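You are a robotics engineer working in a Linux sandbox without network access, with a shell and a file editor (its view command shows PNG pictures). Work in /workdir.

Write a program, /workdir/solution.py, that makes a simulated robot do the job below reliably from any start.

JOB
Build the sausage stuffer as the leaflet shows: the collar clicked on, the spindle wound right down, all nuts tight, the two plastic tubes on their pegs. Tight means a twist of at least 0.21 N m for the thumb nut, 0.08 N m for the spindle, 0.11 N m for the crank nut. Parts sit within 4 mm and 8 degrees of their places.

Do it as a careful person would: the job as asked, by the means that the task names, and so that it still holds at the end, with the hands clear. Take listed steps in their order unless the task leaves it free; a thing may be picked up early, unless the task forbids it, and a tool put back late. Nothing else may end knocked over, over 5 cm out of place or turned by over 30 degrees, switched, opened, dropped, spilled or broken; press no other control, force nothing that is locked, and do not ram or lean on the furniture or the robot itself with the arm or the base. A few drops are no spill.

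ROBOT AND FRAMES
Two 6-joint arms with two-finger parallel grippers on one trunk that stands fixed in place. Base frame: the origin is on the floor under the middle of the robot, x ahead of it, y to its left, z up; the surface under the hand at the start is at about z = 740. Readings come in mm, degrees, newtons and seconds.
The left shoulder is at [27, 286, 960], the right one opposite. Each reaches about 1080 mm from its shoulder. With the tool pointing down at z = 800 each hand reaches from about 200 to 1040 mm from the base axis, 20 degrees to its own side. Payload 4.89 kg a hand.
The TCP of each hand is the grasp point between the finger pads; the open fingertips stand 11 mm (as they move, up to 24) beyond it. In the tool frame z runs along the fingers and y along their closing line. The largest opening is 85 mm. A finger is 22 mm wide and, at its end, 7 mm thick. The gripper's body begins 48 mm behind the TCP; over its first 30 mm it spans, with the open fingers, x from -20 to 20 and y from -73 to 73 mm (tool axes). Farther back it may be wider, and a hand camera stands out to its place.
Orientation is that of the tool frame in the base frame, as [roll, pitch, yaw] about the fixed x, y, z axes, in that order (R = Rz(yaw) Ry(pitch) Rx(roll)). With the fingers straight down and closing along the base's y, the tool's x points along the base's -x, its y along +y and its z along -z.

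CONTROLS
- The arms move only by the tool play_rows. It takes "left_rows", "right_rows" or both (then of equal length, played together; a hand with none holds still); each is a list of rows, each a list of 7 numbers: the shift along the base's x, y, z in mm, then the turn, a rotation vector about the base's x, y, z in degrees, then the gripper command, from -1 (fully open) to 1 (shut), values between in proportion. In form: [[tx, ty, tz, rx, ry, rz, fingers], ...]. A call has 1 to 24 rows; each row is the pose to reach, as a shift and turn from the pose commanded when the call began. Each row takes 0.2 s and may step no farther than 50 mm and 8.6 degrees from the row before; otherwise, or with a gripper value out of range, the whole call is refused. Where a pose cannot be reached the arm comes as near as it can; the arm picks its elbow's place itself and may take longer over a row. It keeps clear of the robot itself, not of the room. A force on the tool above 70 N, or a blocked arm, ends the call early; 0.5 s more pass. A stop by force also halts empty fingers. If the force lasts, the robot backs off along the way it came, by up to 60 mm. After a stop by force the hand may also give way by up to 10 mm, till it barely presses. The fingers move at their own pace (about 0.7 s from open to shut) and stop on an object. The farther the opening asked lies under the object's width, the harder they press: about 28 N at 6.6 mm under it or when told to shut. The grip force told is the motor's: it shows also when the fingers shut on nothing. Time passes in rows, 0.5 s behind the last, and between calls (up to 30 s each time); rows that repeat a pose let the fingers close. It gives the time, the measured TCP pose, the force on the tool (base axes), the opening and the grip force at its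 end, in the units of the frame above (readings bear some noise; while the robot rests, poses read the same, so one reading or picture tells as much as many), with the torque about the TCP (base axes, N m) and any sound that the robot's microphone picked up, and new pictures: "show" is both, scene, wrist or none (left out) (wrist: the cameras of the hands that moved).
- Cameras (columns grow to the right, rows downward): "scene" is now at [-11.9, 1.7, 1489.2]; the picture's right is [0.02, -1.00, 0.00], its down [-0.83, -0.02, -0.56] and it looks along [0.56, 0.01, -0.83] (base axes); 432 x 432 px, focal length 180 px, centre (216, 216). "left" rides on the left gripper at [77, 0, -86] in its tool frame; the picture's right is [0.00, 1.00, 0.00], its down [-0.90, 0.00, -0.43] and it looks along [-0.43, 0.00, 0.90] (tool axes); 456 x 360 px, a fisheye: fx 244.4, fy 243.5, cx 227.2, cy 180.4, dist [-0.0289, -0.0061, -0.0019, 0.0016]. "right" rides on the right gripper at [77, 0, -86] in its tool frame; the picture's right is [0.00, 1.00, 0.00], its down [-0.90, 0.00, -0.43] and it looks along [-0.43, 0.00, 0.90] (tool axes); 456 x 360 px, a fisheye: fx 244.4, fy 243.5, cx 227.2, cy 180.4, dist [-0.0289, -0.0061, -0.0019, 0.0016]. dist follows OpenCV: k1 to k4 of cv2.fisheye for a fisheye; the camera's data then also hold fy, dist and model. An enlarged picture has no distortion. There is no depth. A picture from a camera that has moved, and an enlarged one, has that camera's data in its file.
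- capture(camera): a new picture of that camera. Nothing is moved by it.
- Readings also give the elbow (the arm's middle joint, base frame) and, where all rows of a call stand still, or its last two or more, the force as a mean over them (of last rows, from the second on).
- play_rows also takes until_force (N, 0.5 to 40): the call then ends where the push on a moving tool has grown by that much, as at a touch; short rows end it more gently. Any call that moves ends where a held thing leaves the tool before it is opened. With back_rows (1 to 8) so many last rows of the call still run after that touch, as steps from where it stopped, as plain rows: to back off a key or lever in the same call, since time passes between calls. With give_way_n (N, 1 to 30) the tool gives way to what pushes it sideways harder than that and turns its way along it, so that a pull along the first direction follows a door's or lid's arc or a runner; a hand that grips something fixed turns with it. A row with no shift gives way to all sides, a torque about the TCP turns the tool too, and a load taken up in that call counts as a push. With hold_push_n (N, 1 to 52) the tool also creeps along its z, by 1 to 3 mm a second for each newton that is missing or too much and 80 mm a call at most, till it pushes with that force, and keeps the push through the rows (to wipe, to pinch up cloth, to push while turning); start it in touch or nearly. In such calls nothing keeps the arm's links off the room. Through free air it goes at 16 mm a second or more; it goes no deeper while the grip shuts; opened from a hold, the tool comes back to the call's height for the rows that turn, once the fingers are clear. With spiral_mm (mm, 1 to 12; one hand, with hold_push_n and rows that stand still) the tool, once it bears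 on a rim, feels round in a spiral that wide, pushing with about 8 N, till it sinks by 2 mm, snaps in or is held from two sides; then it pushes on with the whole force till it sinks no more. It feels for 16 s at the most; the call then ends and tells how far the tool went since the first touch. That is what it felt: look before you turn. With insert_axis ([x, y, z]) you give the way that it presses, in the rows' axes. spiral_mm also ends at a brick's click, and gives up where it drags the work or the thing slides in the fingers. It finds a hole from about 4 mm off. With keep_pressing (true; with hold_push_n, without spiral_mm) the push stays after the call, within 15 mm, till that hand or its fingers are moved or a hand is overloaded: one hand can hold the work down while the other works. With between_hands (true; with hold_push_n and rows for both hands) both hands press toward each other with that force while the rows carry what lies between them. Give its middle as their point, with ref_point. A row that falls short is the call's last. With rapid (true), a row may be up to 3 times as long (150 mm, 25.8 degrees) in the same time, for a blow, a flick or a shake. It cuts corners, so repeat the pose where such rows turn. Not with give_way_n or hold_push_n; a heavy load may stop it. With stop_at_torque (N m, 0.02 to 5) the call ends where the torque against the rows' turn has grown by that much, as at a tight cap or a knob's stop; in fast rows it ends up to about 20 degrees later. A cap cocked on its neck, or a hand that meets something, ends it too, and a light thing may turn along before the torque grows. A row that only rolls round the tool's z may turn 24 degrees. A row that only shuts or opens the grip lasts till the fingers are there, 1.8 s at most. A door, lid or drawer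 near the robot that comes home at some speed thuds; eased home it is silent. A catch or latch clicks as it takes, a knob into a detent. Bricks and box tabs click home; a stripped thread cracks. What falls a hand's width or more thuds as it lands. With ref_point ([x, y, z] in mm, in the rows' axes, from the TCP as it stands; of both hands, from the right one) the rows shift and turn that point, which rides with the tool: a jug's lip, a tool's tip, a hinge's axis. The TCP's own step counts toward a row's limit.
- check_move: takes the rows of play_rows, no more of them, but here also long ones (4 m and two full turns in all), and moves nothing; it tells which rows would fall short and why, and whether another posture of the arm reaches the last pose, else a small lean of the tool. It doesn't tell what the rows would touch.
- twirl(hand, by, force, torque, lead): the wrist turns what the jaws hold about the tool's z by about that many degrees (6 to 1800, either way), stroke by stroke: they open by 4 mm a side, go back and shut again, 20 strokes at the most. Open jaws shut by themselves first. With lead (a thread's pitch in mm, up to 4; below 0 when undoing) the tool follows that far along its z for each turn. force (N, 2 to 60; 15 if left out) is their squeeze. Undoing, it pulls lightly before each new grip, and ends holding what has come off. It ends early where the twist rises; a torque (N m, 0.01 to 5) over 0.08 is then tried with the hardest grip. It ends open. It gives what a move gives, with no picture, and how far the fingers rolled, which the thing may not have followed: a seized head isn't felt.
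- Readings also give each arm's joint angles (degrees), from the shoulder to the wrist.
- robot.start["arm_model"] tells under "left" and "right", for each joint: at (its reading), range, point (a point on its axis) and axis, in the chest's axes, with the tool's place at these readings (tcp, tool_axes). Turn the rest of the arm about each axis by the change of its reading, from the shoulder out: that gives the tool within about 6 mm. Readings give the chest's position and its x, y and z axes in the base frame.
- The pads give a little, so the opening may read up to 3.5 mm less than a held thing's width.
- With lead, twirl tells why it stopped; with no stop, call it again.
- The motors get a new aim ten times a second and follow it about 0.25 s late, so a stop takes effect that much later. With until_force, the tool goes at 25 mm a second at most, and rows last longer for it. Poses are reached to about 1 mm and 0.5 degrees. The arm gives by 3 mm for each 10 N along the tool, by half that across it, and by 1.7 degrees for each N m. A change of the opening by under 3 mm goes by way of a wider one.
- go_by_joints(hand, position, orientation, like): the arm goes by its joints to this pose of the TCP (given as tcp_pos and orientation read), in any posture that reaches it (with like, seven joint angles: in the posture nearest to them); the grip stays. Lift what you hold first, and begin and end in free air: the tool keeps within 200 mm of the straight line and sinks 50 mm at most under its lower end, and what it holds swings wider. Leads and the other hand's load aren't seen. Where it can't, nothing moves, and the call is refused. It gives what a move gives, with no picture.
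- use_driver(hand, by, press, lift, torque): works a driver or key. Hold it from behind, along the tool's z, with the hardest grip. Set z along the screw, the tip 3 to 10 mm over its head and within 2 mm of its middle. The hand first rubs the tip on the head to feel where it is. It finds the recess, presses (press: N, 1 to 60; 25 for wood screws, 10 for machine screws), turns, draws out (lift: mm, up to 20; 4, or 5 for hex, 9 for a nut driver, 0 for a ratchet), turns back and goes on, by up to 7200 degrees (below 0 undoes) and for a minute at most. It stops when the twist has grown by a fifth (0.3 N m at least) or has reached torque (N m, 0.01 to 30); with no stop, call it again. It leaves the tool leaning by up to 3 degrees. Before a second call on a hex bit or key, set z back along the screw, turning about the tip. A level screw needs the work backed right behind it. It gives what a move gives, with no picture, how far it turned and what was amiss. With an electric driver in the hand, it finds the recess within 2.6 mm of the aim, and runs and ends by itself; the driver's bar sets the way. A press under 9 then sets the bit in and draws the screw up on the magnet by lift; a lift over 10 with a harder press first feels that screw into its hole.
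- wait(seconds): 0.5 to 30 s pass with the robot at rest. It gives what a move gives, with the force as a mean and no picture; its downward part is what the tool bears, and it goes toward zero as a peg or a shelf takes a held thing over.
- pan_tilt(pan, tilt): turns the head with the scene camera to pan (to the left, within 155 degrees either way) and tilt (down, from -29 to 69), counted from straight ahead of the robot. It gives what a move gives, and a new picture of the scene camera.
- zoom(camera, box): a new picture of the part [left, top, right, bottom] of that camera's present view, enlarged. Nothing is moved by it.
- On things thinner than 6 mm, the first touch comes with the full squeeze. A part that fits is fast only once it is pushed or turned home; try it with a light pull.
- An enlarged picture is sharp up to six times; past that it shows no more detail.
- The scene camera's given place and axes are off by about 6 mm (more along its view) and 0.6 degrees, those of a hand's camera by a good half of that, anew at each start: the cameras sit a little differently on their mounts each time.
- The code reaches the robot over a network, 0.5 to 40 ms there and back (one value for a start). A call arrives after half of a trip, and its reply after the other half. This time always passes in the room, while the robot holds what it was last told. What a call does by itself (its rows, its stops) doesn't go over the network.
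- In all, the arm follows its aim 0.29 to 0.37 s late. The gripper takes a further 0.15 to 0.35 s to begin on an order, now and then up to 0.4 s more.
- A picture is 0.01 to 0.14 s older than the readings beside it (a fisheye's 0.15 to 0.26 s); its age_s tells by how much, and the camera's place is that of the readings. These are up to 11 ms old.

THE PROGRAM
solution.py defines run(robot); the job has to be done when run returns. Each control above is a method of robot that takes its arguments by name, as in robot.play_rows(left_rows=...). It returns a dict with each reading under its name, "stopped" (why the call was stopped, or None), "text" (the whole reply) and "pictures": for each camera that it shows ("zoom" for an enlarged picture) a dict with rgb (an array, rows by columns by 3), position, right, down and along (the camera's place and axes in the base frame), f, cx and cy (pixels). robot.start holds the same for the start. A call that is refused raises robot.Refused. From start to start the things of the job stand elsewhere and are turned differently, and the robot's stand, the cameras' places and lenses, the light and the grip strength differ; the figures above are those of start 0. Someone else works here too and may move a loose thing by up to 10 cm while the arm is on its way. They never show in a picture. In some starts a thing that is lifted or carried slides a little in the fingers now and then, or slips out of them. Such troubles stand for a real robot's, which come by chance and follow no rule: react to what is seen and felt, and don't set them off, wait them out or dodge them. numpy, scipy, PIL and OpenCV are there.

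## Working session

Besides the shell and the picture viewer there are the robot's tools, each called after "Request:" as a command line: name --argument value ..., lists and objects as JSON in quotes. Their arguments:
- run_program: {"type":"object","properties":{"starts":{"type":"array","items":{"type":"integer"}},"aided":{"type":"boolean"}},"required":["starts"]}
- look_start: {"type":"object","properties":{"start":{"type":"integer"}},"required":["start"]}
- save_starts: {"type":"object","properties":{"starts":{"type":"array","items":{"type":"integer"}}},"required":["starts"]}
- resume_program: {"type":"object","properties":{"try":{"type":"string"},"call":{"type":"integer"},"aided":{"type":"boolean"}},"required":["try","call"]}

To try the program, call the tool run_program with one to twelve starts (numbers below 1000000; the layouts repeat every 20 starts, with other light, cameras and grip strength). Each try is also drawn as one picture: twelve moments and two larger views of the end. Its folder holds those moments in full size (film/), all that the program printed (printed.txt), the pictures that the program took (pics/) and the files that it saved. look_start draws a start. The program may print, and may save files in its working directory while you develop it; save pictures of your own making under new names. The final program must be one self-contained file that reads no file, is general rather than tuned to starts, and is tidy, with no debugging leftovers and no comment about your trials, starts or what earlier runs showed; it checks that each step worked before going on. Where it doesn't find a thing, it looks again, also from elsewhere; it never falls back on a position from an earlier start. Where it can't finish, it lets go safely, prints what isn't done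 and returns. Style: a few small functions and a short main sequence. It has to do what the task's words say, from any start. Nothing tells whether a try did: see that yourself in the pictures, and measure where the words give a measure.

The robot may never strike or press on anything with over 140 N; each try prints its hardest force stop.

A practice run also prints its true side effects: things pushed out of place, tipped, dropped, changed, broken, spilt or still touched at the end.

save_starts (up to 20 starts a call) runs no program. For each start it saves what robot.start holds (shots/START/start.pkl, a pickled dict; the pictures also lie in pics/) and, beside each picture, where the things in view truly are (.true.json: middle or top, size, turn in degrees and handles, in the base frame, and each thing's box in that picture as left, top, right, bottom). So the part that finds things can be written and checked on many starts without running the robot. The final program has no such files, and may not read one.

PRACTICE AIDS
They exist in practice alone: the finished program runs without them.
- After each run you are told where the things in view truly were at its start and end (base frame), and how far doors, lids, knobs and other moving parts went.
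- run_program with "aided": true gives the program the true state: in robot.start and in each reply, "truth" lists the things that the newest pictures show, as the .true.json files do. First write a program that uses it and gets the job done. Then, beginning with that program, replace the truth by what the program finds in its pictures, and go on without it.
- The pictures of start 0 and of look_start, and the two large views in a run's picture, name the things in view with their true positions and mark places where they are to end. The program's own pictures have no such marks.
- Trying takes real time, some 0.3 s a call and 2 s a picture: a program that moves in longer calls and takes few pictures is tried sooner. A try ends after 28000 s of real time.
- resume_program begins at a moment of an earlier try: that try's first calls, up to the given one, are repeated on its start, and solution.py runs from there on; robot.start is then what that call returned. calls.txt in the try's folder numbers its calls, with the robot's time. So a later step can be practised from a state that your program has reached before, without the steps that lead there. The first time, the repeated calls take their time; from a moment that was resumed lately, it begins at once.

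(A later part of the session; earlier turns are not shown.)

View /workdir/v/a.png

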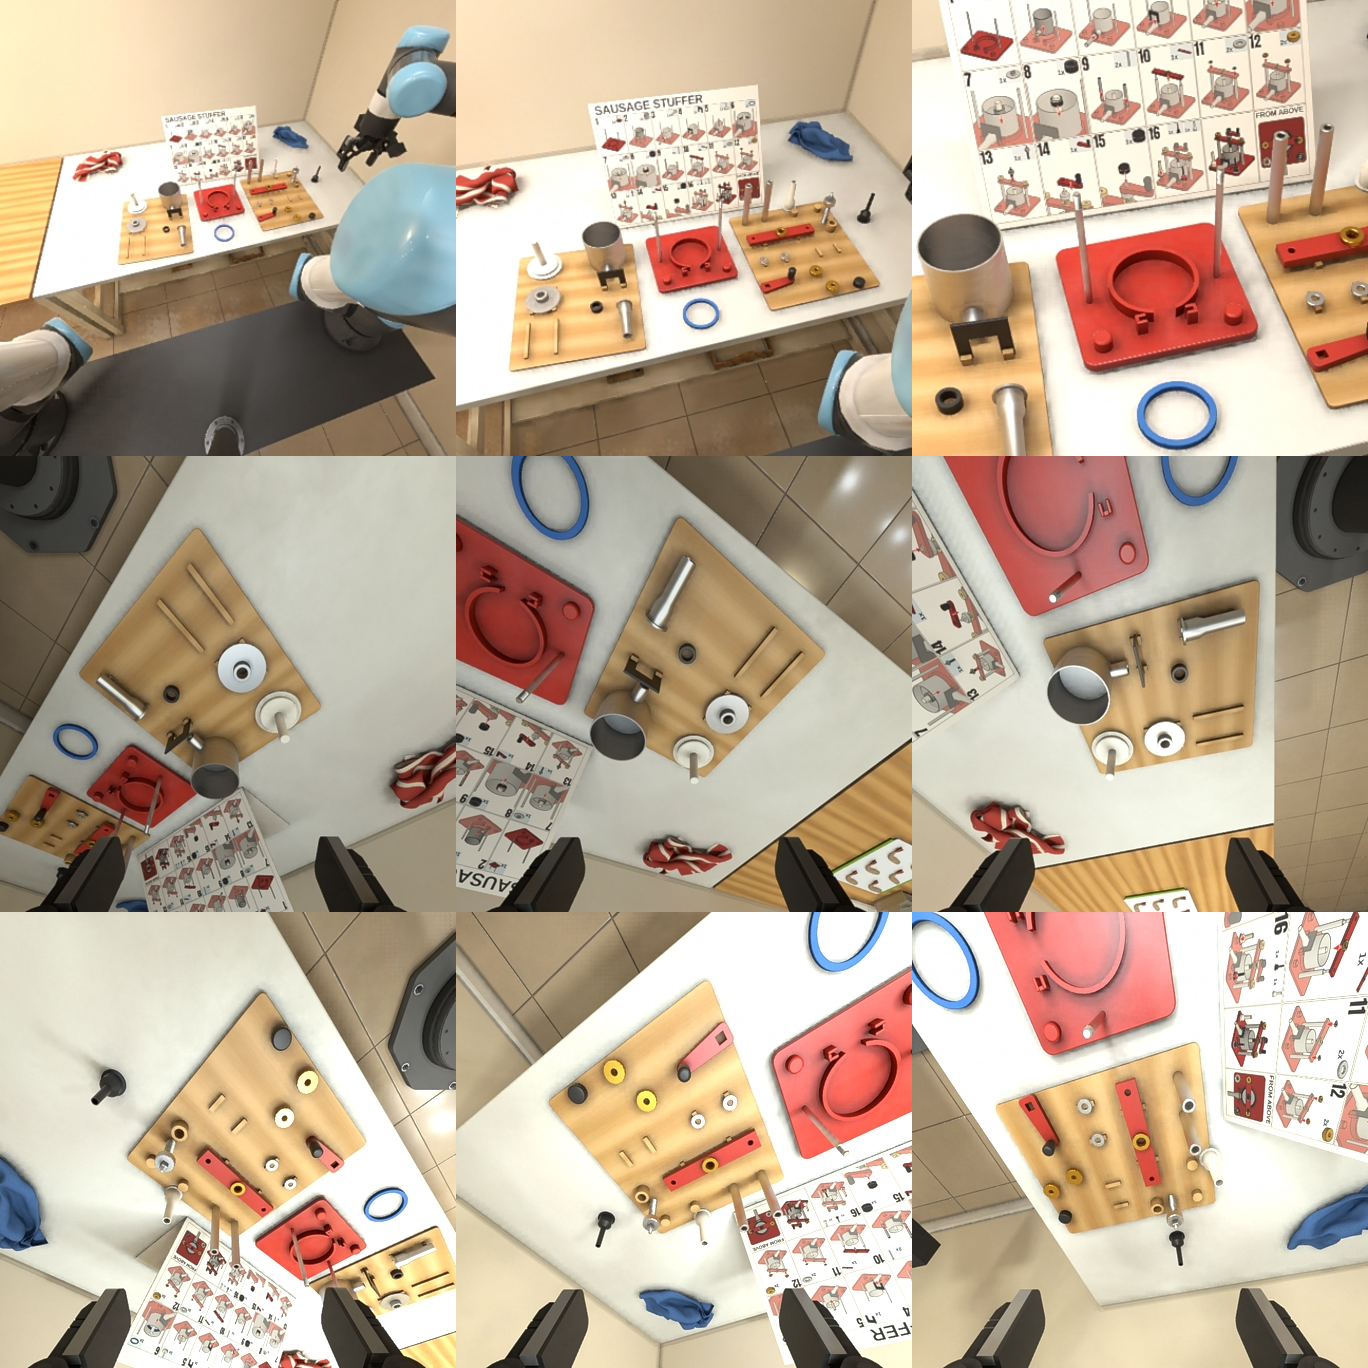

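Request:
run_program --starts '[100,101,102,104,105,106,107,108,109,110]' --aided true

```text
start 100: the program ran to its end; ended at 82 s after 39 calls; force stops 0; side effects: none; picture: runs/014_start100/film.png
truly, at the start (base frame, mm): stuffer base middle [439.0, -39.0, 825.0], turned -96.0 degrees; stuffer barrel middle [532.0, 164.0, 790.0], turned -88.0 degrees; steel tube middle [343.0, 129.0, 766.0], turned -88.0 degrees; locking fork middle [453.0, 152.0, 777.0], turned -88.0 degrees; piston middle [541.0, 314.0, 794.0], turned -88.0 degrees; piston seal middle [303.0, 346.0, 757.0], turned -139.0 degrees; seal plate middle [425.0, 296.0, 765.0], turned -78.0 degrees; stuffer bridge middle [530.0, -369.0, 757.0], turned -95.0 degrees; spacer middle [560.0, -200.0, 810.0], turned -90.0 degrees; washer middle [415.0, -200.0, 757.0], turned -90.0 degrees; white tube middle [660.0, -332.0, 752.0], turned -100.0 degrees; spacer middle [560.0, -255.0, 810.0], turned -90.0 degrees; washer middle [415.0, -255.0, 757.0], turned -90.0 degrees; black tube middle [676.0, -355.0, 782.0], turned 170.0 degrees; crank middle [443.0, -352.0, 775.0], turned -117.0 degrees; stem collar middle [295.0, 246.0, 755.0], turned -55.0 degrees
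truly, at the end (base frame, mm): stuffer base middle [439.0, -39.0, 825.0], turned -96.0 degrees; stuffer barrel middle [532.0, 164.0, 790.0], turned -88.0 degrees; steel tube middle [343.0, 129.0, 766.0], turned -88.0 degrees; locking fork middle [453.0, 152.0, 777.0], turned -88.0 degrees; piston middle [541.0, 314.0, 794.0], turned -88.0 degrees; piston seal middle [303.0, 346.0, 757.0], turned -139.0 degrees; seal plate middle [425.0, 296.0, 765.0], turned -78.0 degrees; stuffer bridge middle [530.0, -369.0, 757.0], turned -95.0 degrees; spacer middle [560.0, -200.0, 810.0], turned -90.0 degrees; washer middle [415.0, -200.0, 757.0], turned -90.0 degrees; white tube middle [660.0, -332.0, 752.0], turned -100.0 degrees; spacer middle [560.0, -255.0, 810.0], turned -90.0 degrees; washer middle [415.0, -255.0, 757.0], turned -90.0 degrees; black tube middle [676.0, -355.0, 782.0], turned 170.0 degrees; crank middle [443.0, -352.0, 775.0], turned -117.0 degrees; stem collar middle [295.0, 246.0, 755.0], turned -55.0 degrees
left [ 2.67 -5.59  2.46 -0.08 -0.12 -0.19 -0.69] [ 0.34  1.27 -1.6 ] 0.73 5
right [ 0.74 -1.64  0.24 -0.32 -0.04  0.12 -0.68] [-0.12  1.13 -1.82] 0.7 5

start 101: the program ran to its end; ended at 83 s after 40 calls; force stops 0; side effects: none; picture: runs/014_start101/film.png
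truly, at the start (base frame, mm): stuffer base middle [664.0, -137.0, 825.0], turned -87.0 degrees; stuffer barrel middle [722.0, 65.0, 790.0], turned -87.0 degrees; steel tube middle [535.0, 26.0, 766.0], turned -87.0 degrees; locking fork middle [644.0, 51.0, 777.0], turned -87.0 degrees; piston middle [728.0, 216.0, 794.0], turned -87.0 degrees; piston seal middle [512.0, 227.0, 760.0], turned 85.0 degrees; seal plate middle [624.0, 210.0, 765.0], turned -87.0 degrees; stuffer bridge middle [685.0, -370.0, 765.0], turned -90.0 degrees; spacer middle [760.0, -300.0, 810.0], turned -90.0 degrees; washer middle [615.0, -300.0, 757.0], turned -90.0 degrees; white tube middle [761.0, -410.0, 790.0], turned 40.0 degrees; spacer middle [760.0, -355.0, 810.0], turned -90.0 degrees; washer middle [615.0, -355.0, 757.0], turned -90.0 degrees; black tube middle [729.0, -495.0, 790.0], turned -14.0 degrees; crank middle [837.0, -530.0, 763.0], turned 100.0 degrees; stem collar middle [476.0, 86.0, 755.0], turned -15.0 degrees
truly, at the end (base frame, mm): stuffer base middle [664.0, -137.0, 825.0], turned -87.0 degrees; stuffer barrel middle [722.0, 65.0, 790.0], turned -87.0 degrees; steel tube middle [535.0, 26.0, 766.0], turned -87.0 degrees; locking fork middle [644.0, 51.0, 777.0], turned -87.0 degrees; piston middle [728.0, 216.0, 794.0], turned -87.0 degrees; piston seal middle [512.0, 227.0, 760.0], turned 85.0 degrees; seal plate middle [624.0, 210.0, 765.0], turned -87.0 degrees; stuffer bridge middle [685.0, -370.0, 765.0], turned -90.0 degrees; spacer middle [760.0, -300.0, 810.0], turned -90.0 degrees; washer middle [615.0, -300.0, 757.0], turned -90.0 degrees; white tube middle [761.0, -410.0, 790.0], turned 40.0 degrees; spacer middle [760.0, -355.0, 810.0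], turned -90.0 degrees; washer middle [615.0, -355.0, 757.0], turned -90.0 degrees; black tube middle [729.0, -495.0, 790.0], turned -14.0 degrees; crank middle [837.0, -530.0, 763.0], turned 100.0 degrees; stem collar middle [476.0, 86.0, 755.0], turned -15.0 degrees
left [-3.2   2.72 -7.39 -0.19 -0.27  0.01 -0.34] [ 0.44  1.34 -1.05] 0.71 5
right [ 1.72 -0.49  3.11 -0.43 -0.33 -0.17 -0.2 ] [-0.02  1.35 -1.53] 0.7 5

start 102: the program ran to its end; ended at 83 s after 39 calls; force stops 0; side effects: none; picture: runs/014_start102/film.png
truly, at the start (base frame, mm): stuffer base middle [501.0, -27.0, 825.0], turned -89.0 degrees; stuffer barrel middle [584.0, 170.0, 790.0], turned -90.0 degrees; steel tube middle [394.0, 140.0, 766.0], turned -90.0 degrees; locking fork middle [505.0, 160.0, 777.0], turned -90.0 degrees; piston middle [597.0, 320.0, 794.0], turned -90.0 degrees; piston seal middle [323.0, 316.0, 755.0], turned 103.0 degrees; seal plate middle [493.0, 320.0, 765.0], turned -90.0 degrees; stuffer bridge middle [535.0, -270.0, 765.0], turned -90.0 degrees; spacer middle [610.0, -200.0, 810.0], turned -90.0 degrees; washer middle [465.0, -200.0, 757.0], turned -90.0 degrees; white tube middle [582.0, -392.0, 790.0], turned 9.0 degrees; spacer middle [610.0, -255.0, 810.0], turned -90.0 degrees; washer middle [465.0, -255.0, 757.0], turned -90.0 degrees; black tube middle [644.0, -420.0, 790.0], turned -46.0 degrees; crank middle [547.0, -468.0, 765.0], turned -9.0 degrees; stem collar middle [483.0, 247.0, 755.0], turned -50.0 degrees
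truly, at the end (base frame, mm): stuffer base middle [501.0, -27.0, 825.0], turned -89.0 degrees; stuffer barrel middle [584.0, 170.0, 790.0], turned -90.0 degrees; steel tube middle [394.0, 140.0, 766.0], turned -90.0 degrees; locking fork middle [505.0, 160.0, 777.0], turned -90.0 degrees; piston middle [597.0, 320.0, 794.0], turned -90.0 degrees; piston seal middle [323.0, 316.0, 755.0], turned 103.0 degrees; seal plate middle [493.0, 320.0, 765.0], turned -90.0 degrees; stuffer bridge middle [535.0, -270.0, 765.0], turned -90.0 degrees; spacer middle [610.0, -200.0, 810.0], turned -90.0 degrees; washer middle [465.0, -200.0, 757.0], turned -90.0 degrees; white tube middle [582.0, -392.0, 790.0], turned 9.0 degrees; spacer middle [610.0, -255.0, 810.0], turned -90.0 degrees; washer middle [465.0, -255.0, 757.0], turned -90.0 degrees; black tube middle [644.0, -420.0, 790.0], turned -46.0 degrees; crank middle [547.0, -468.0, 765.0], turned -9.0 degrees; stem collar middle [483.0, 247.0, 755.0], turned -50.0 degrees
left [ 0.05 -0.62 -2.24 -0.41  0.21  0.22 -0.58] [-0.92  0.9  -1.04] 0.73 5
right [-0.49  1.64 -6.4  -0.13  0.09 -0.1  -0.36] [-0.88  0.51 -1.  ] 0.72 5

start 104: the program ran to its end; ended at 82 s after 40 calls; force stops 0; side effects: none; picture: runs/014_start104/film.png
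truly, at the start (base frame, mm): stuffer base middle [530.0, -130.0, 825.0], turned -90.0 degrees; stuffer barrel middle [584.0, 67.0, 790.0], turned -90.0 degrees; steel tube middle [395.0, 37.0, 766.0], turned -90.0 degrees; locking fork middle [505.0, 57.0, 777.0], turned -90.0 degrees; piston middle [597.0, 217.0, 794.0], turned -90.0 degrees; piston seal middle [357.0, 146.0, 757.0], turned -171.0 degrees; seal plate middle [493.0, 217.0, 765.0], turned -90.0 degrees; stuffer bridge middle [431.0, -351.0, 757.0], turned -91.0 degrees; spacer middle [610.0, -300.0, 810.0], turned -90.0 degrees; washer middle [465.0, -300.0, 757.0], turned -90.0 degrees; white tube middle [610.0, -440.0, 790.0], turned -90.0 degrees; spacer middle [610.0, -355.0, 810.0], turned -90.0 degrees; washer middle [465.0, -355.0, 757.0], turned -90.0 degrees; black tube middle [643.0, -498.0, 790.0], turned 39.0 degrees; crank middle [381.0, -117.0, 763.0], turned 15.0 degrees; stem collar middle [296.0, 35.0, 747.0], turned 83.0 degrees
truly, at the end (base frame, mm): stuffer base middle [530.0, -130.0, 825.0], turned -90.0 degrees; stuffer barrel middle [584.0, 67.0, 790.0], turned -90.0 degrees; steel tube middle [395.0, 37.0, 766.0], turned -90.0 degrees; locking fork middle [505.0, 57.0, 777.0], turned -90.0 degrees; piston middle [597.0, 217.0, 794.0], turned -90.0 degrees; piston seal middle [357.0, 146.0, 757.0], turned -171.0 degrees; seal plate middle [493.0, 217.0, 765.0], turned -90.0 degrees; stuffer bridge middle [431.0, -351.0, 757.0], turned -91.0 degrees; spacer middle [610.0, -300.0, 810.0], turned -90.0 degrees; washer middle [465.0, -300.0, 757.0], turned -90.0 degrees; white tube middle [610.0, -440.0, 790.0], turned -90.0 degrees; spacer middle [610.0, -355.0, 810.0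], turned -90.0 degrees; washer middle [465.0, -355.0, 757.0], turned -90.0 degrees; black tube middle [643.0, -498.0, 790.0], turned 39.0 degrees; crank middle [381.0, -117.0, 763.0], turned 15.0 degrees; stem collar middle [296.0, 35.0, 747.0], turned 83.0 degrees
left [ 2.54  1.16 -4.37 -0.46 -0.41  0.04 -1.01] [ 0.95  0.61 -1.38] 0.67 5
right [ 0.67 -4.41 -4.88 -0.18 -0.21 -0.27 -0.58] [ 0.74  0.84 -1.21] 0.69 5

start 105: the program ran to its end; ended at 81 s after 39 calls; force stops 0; side effects: none; picture: runs/014_start105/film.png
truly, at the start (base frame, mm): stuffer base middle [592.0, -25.0, 825.0], turned -90.0 degrees; stuffer barrel middle [686.0, 171.0, 790.0], turned -89.0 degrees; steel tube middle [497.0, 139.0, 766.0], turned -89.0 degrees; locking fork middle [608.0, 160.0, 777.0], turned -89.0 degrees; piston middle [698.0, 321.0, 794.0], turned -89.0 degrees; piston seal middle [441.0, 308.0, 758.0], turned 60.0 degrees; seal plate middle [566.0, 357.0, 764.0], turned -169.0 degrees; stuffer bridge middle [591.0, -298.0, 765.0], turned 45.0 degrees; spacer middle [710.0, -200.0, 810.0], turned -90.0 degrees; washer middle [565.0, -200.0, 757.0], turned -90.0 degrees; white tube middle [710.0, -340.0, 790.0], turned -90.0 degrees; spacer middle [710.0, -255.0, 810.0], turned -90.0 degrees; washer middle [565.0, -255.0, 757.0], turned -90.0 degrees; black tube middle [602.0, -506.0, 782.0], turned -1.0 degrees; crank middle [763.0, -435.0, 763.0], turned 88.0 degrees; stem collar middle [401.0, 210.0, 747.0], turned -162.0 degrees
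truly, at the end (base frame, mm): stuffer base middle [592.0, -25.0, 825.0], turned -90.0 degrees; stuffer barrel middle [686.0, 171.0, 790.0], turned -89.0 degrees; steel tube middle [497.0, 139.0, 766.0], turned -89.0 degrees; locking fork middle [608.0, 160.0, 777.0], turned -89.0 degrees; piston middle [698.0, 321.0, 794.0], turned -89.0 degrees; piston seal middle [441.0, 308.0, 758.0], turned 60.0 degrees; seal plate middle [566.0, 357.0, 764.0], turned -169.0 degrees; stuffer bridge middle [591.0, -298.0, 765.0], turned 45.0 degrees; spacer middle [710.0, -200.0, 810.0], turned -90.0 degrees; washer middle [565.0, -200.0, 757.0], turned -90.0 degrees; white tube middle [710.0, -340.0, 790.0], turned -90.0 degrees; spacer middle [710.0, -255.0, 810.0], turned -90.0 degrees; washer middle [565.0, -255.0, 757.0], turned -90.0 degrees; black tube middle [602.0, -506.0, 782.0], turned -1.0 degrees; crank middle [763.0, -435.0, 763.0], turned 88.0 degrees; stem collar middle [401.0, 210.0, 747.0], turned -162.0 degrees
left [ 1.44  1.95 -7.3  -0.09 -0.16 -0.38 -0.64] [-0.77 -0.6  -1.25] 0.72 5
right [-0.8   1.94 -2.72 -0.07  0.55 -0.34 -0.61] [-0.73 -0.89 -1.35] 0.73 5

start 106: the program ran to its end; ended at 81 s after 39 calls; force stops 0; side effects: none; picture: runs/014_start106/film.png
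truly, at the start (base frame, mm): stuffer base middle [506.0, -63.0, 825.0], turned -89.0 degrees; stuffer barrel middle [580.0, 121.0, 790.0], turned -89.0 degrees; steel tube middle [391.0, 89.0, 766.0], turned -89.0 degrees; locking fork middle [501.0, 110.0, 777.0], turned -89.0 degrees; piston middle [592.0, 271.0, 794.0], turned -89.0 degrees; piston seal middle [329.0, 324.0, 753.0], turned 90.0 degrees; seal plate middle [474.0, 364.0, 754.0], turned 102.0 degrees; stuffer bridge middle [535.0, -320.0, 765.0], turned -90.0 degrees; spacer middle [610.0, -250.0, 810.0], turned -90.0 degrees; washer middle [465.0, -250.0, 757.0], turned -90.0 degrees; white tube middle [564.0, -459.0, 790.0], turned 128.0 degrees; spacer middle [610.0, -305.0, 810.0], turned -90.0 degrees; washer middle [465.0, -305.0, 757.0], turned -90.0 degrees; black tube middle [633.0, -475.0, 790.0], turned -10.0 degrees; crank middle [445.0, -431.0, 779.0], turned 69.0 degrees; stem collar middle [323.0, 219.0, 755.0], turned -97.0 degrees
truly, at the end (base frame, mm): stuffer base middle [506.0, -63.0, 825.0], turned -89.0 degrees; stuffer barrel middle [580.0, 121.0, 790.0], turned -89.0 degrees; steel tube middle [391.0, 89.0, 766.0], turned -89.0 degrees; locking fork middle [501.0, 110.0, 777.0], turned -89.0 degrees; piston middle [592.0, 271.0, 794.0], turned -89.0 degrees; piston seal middle [329.0, 324.0, 753.0], turned 90.0 degrees; seal plate middle [474.0, 364.0, 754.0], turned 102.0 degrees; stuffer bridge middle [535.0, -320.0, 765.0], turned -90.0 degrees; spacer middle [610.0, -250.0, 810.0], turned -90.0 degrees; washer middle [465.0, -250.0, 757.0], turned -90.0 degrees; white tube middle [564.0, -459.0, 790.0], turned 128.0 degrees; spacer middle [610.0, -305.0,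 810.0], turned -90.0 degrees; washer middle [465.0, -305.0, 757.0], turned -90.0 degrees; black tube middle [633.0, -475.0, 790.0], turned -10.0 degrees; crank middle [445.0, -431.0, 779.0], turned 69.0 degrees; stem collar middle [323.0, 219.0, 755.0], turned -97.0 degrees
left [ -2.22  -1.79 -10.39  -0.23  -0.03   0.19  -0.95] [ 0.78 -1.17 -1.26] 0.71 5
right [  0.18  -2.23 -14.31   0.01  -0.01  -0.26  -0.84] [ 1.38 -1.03 -1.5 ] 0.73 5

start 107: the program ran to its end; ended at 82 s after 39 calls; force stops 0; side effects: none; picture: runs/014_start107/film.png
truly, at the start (base frame, mm): stuffer base middle [580.0, 20.0, 825.0], turned -90.0 degrees; stuffer barrel middle [634.0, 220.0, 790.0], turned -90.0 degrees; steel tube middle [444.0, 190.0, 766.0], turned -90.0 degrees; locking fork middle [555.0, 210.0, 777.0], turned -90.0 degrees; piston middle [647.0, 370.0, 794.0], turned -90.0 degrees; piston seal middle [397.0, 429.0, 753.0], turned -137.0 degrees; seal plate middle [543.0, 370.0, 765.0], turned -90.0 degrees; stuffer bridge middle [655.0, -416.0, 749.0], turned -179.0 degrees; spacer middle [660.0, -150.0, 810.0], turned -90.0 degrees; washer middle [515.0, -150.0, 757.0], turned -90.0 degrees; white tube middle [602.0, -288.0, 790.0], turned 139.0 degrees; spacer middle [660.0, -205.0, 810.0], turned -90.0 degrees; washer middle [515.0, -205.0, 757.0], turned -90.0 degrees; black tube middle [690.0, -350.0, 790.0], turned 73.0 degrees; crank middle [754.0, -305.0, 763.0], turned 83.0 degrees; stem collar middle [364.0, 291.0, 751.0], turned -129.0 degrees
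truly, at the end (base frame, mm): stuffer base middle [580.0, 20.0, 825.0], turned -90.0 degrees; stuffer barrel middle [634.0, 220.0, 790.0], turned -90.0 degrees; steel tube middle [444.0, 190.0, 766.0], turned -90.0 degrees; locking fork middle [555.0, 210.0, 777.0], turned -90.0 degrees; piston middle [647.0, 370.0, 794.0], turned -90.0 degrees; piston seal middle [397.0, 429.0, 753.0], turned -137.0 degrees; seal plate middle [543.0, 370.0, 765.0], turned -90.0 degrees; stuffer bridge middle [655.0, -416.0, 749.0], turned -179.0 degrees; spacer middle [660.0, -150.0, 810.0], turned -90.0 degrees; washer middle [515.0, -150.0, 757.0], turned -90.0 degrees; white tube middle [602.0, -288.0, 790.0], turned 139.0 degrees; spacer middle [660.0, -205.0, 810.0], turned -90.0 degrees; washer middle [515.0, -205.0, 757.0], turned -90.0 degrees; black tube middle [690.0, -350.0, 790.0], turned 73.0 degrees; crank middle [754.0, -305.0, 763.0], turned 83.0 degrees; stem collar middle [364.0, 291.0, 751.0], turned -129.0 degrees
left [ 2.8  -3.75  1.48 -0.37 -0.26  0.24 -0.8 ] [-0.81 -0.51 -1.45] 0.67 5
right [-1.71  1.75  5.91 -0.27  0.1  -0.07 -0.5 ] [-0.63 -0.71 -1.11] 0.75 5

start 108: the program ran to its end; ended at 82 s after 39 calls; force stops 0; side effects: none; picture: runs/014_start108/film.png
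truly, at the start (base frame, mm): stuffer base middle [530.0, 20.0, 825.0], turned -90.0 degrees; stuffer barrel middle [340.0, 12.0, 782.0], turned -44.0 degrees; steel tube middle [392.0, 206.0, 766.0], turned -91.0 degrees; locking fork middle [503.0, 224.0, 777.0], turned -91.0 degrees; piston middle [597.0, 383.0, 794.0], turned -91.0 degrees; piston seal middle [355.0, 367.0, 756.0], turned -170.0 degrees; seal plate middle [493.0, 384.0, 765.0], turned -91.0 degrees; stuffer bridge middle [539.0, -187.0, 765.0], turned -103.0 degrees; spacer middle [610.0, -150.0, 810.0], turned -90.0 degrees; washer middle [465.0, -150.0, 757.0], turned -90.0 degrees; white tube middle [610.0, -290.0, 790.0], turned -90.0 degrees; spacer middle [610.0, -205.0, 810.0], turned -90.0 degrees; washer middle [465.0, -205.0, 757.0], turned -90.0 degrees; black tube middle [654.0, -476.0, 782.0], turned -2.0 degrees; crank middle [305.0, -371.0, 768.0], turned 68.0 degrees; stem collar middle [474.0, 286.0, 755.0], turned 76.0 degrees
truly, at the end (base frame, mm): stuffer base middle [530.0, 20.0, 825.0], turned -90.0 degrees; stuffer barrel middle [340.0, 12.0, 782.0], turned -44.0 degrees; steel tube middle [392.0, 206.0, 766.0], turned -91.0 degrees; locking fork middle [503.0, 224.0, 777.0], turned -91.0 degrees; piston middle [597.0, 383.0, 794.0], turned -91.0 degrees; piston seal middle [355.0, 367.0, 756.0], turned -170.0 degrees; seal plate middle [493.0, 384.0, 765.0], turned -91.0 degrees; stuffer bridge middle [539.0, -187.0, 765.0], turned -103.0 degrees; spacer middle [610.0, -150.0, 810.0], turned -90.0 degrees; washer middle [465.0, -150.0, 757.0], turned -90.0 degrees; white tube middle [610.0, -290.0, 790.0], turned -90.0 degrees; spacer middle [610.0, -205.0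, 810.0], turned -90.0 degrees; washer middle [465.0, -205.0, 757.0], turned -90.0 degrees; black tube middle [654.0, -476.0, 782.0], turned -2.0 degrees; crank middle [305.0, -371.0, 768.0], turned 68.0 degrees; stem collar middle [474.0, 286.0, 755.0], turned 76.0 degrees
left [-0.45  1.24 -0.72  0.05 -0.59  0.25 -0.59] [ 0.01  1.19 -1.13] 0.75 5
right [-0.87 -1.53 -2.51 -0.41  0.42  0.22 -0.99] [-0.24  0.97 -1.32] 0.7 5

start 109: the program ran to its end; ended at 81 s after 39 calls; force stops 0; side effects: none; picture: runs/014_start109/film.png
truly, at the start (base frame, mm): stuffer base middle [560.0, -17.0, 825.0], turned -94.0 degrees; stuffer barrel middle [626.0, 179.0, 790.0], turned -88.0 degrees; steel tube middle [438.0, 141.0, 766.0], turned -88.0 degrees; locking fork middle [548.0, 165.0, 777.0], turned -88.0 degrees; piston middle [633.0, 329.0, 794.0], turned -88.0 degrees; piston seal middle [404.0, 415.0, 749.0], turned 128.0 degrees; seal plate middle [523.0, 341.0, 764.0], turned 8.0 degrees; stuffer bridge middle [584.0, -232.0, 765.0], turned 95.0 degrees; spacer middle [660.0, -200.0, 810.0], turned -90.0 degrees; washer middle [515.0, -200.0, 757.0], turned -90.0 degrees; white tube middle [628.0, -412.0, 790.0], turned -164.0 degrees; spacer middle [660.0, -255.0, 810.0], turned -90.0 degrees; washer middle [515.0, -255.0, 757.0], turned -90.0 degrees; black tube middle [724.0, -495.0, 751.0], turned 39.0 degrees; crank middle [759.0, -342.0, 763.0], turned 109.0 degrees; stem collar middle [391.0, 238.0, 755.0], turned -75.0 degrees
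truly, at the end (base frame, mm): stuffer base middle [560.0, -17.0, 825.0], turned -94.0 degrees; stuffer barrel middle [626.0, 179.0, 790.0], turned -88.0 degrees; steel tube middle [438.0, 141.0, 766.0], turned -88.0 degrees; locking fork middle [548.0, 165.0, 777.0], turned -88.0 degrees; piston middle [633.0, 329.0, 794.0], turned -88.0 degrees; piston seal middle [404.0, 415.0, 749.0], turned 128.0 degrees; seal plate middle [523.0, 341.0, 764.0], turned 8.0 degrees; stuffer bridge middle [584.0, -232.0, 765.0], turned 95.0 degrees; spacer middle [660.0, -200.0, 810.0], turned -90.0 degrees; washer middle [515.0, -200.0, 757.0], turned -90.0 degrees; white tube middle [628.0, -412.0, 790.0], turned -164.0 degrees; spacer middle [660.0, -255.0, 810.0], turned -90.0 degrees; washer middle [515.0, -255.0, 757.0], turned -90.0 degrees; black tube middle [724.0, -495.0, 751.0], turned 39.0 degrees; crank middle [759.0, -342.0, 763.0], turned 109.0 degrees; stem collar middle [391.0, 238.0, 755.0], turned -75.0 degrees
left [ 3.95  1.42 -7.49 -0.22 -0.2  -0.32 -0.44] [ 1.73 -0.48 -1.68] 0.74 5
right [ 1.09 -1.27  0.2  -0.33  0.05 -0.23 -0.4 ] [ 1.71 -0.07 -1.26] 0.72 5

start 110: the program ran to its end; ended at 83 s after 39 calls; force stops 0; side effects: none; picture: runs/014_start110/film.png
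truly, at the start (base frame, mm): stuffer base middle [554.0, -96.0, 825.0], turned -92.0 degrees; stuffer barrel middle [634.0, 120.0, 790.0], turned -90.0 degrees; steel tube middle [444.0, 90.0, 766.0], turned -90.0 degrees; locking fork middle [555.0, 110.0, 777.0], turned -90.0 degrees; piston middle [647.0, 270.0, 794.0], turned -90.0 degrees; piston seal middle [391.0, 355.0, 749.0], turned -154.0 degrees; seal plate middle [543.0, 270.0, 765.0], turned -90.0 degrees; stuffer bridge middle [585.0, -320.0, 765.0], turned -90.0 degrees; spacer middle [660.0, -250.0, 810.0], turned -90.0 degrees; washer middle [515.0, -250.0, 757.0], turned -90.0 degrees; white tube middle [672.0, -359.0, 790.0], turned -139.0 degrees; spacer middle [660.0, -305.0, 810.0], turned -90.0 degrees; washer middle [515.0, -305.0, 757.0], turned -90.0 degrees; black tube middle [673.0, -556.0, 751.0], turned -4.0 degrees; crank middle [478.0, -477.0, 771.0], turned 170.0 degrees; stem collar middle [346.0, 146.0, 747.0], turned -173.0 degrees
truly, at the end (base frame, mm): stuffer base middle [554.0, -96.0, 825.0], turned -92.0 degrees; stuffer barrel middle [634.0, 120.0, 790.0], turned -90.0 degrees; steel tube middle [444.0, 90.0, 766.0], turned -90.0 degrees; locking fork middle [555.0, 110.0, 777.0], turned -90.0 degrees; piston middle [647.0, 270.0, 794.0], turned -90.0 degrees; piston seal middle [391.0, 355.0, 749.0], turned -154.0 degrees; seal plate middle [543.0, 270.0, 765.0], turned -90.0 degrees; stuffer bridge middle [585.0, -320.0, 765.0], turned -90.0 degrees; spacer middle [660.0, -250.0, 810.0], turned -90.0 degrees; washer middle [515.0, -250.0, 757.0], turned -90.0 degrees; white tube middle [672.0, -359.0, 790.0], turned -139.0 degrees; spacer middle [660.0, -305.0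, 810.0], turned -90.0 degrees; washer middle [515.0, -305.0, 757.0], turned -90.0 degrees; black tube middle [673.0, -556.0, 751.0], turned -4.0 degrees; crank middle [478.0, -477.0, 771.0], turned 170.0 degrees; stem collar middle [346.0, 146.0, 747.0], turned -173.0 degrees
left [-1.81 -5.99  2.69 -0.11  0.13 -0.01 -0.11] [ 0.86 -1.08 -2.32] 0.7 5
right [ 1.7   0.54 -1.45 -0.41  0.33 -0.14 -1.06] [ 1.09 -1.02 -1.34] 0.69 5
```

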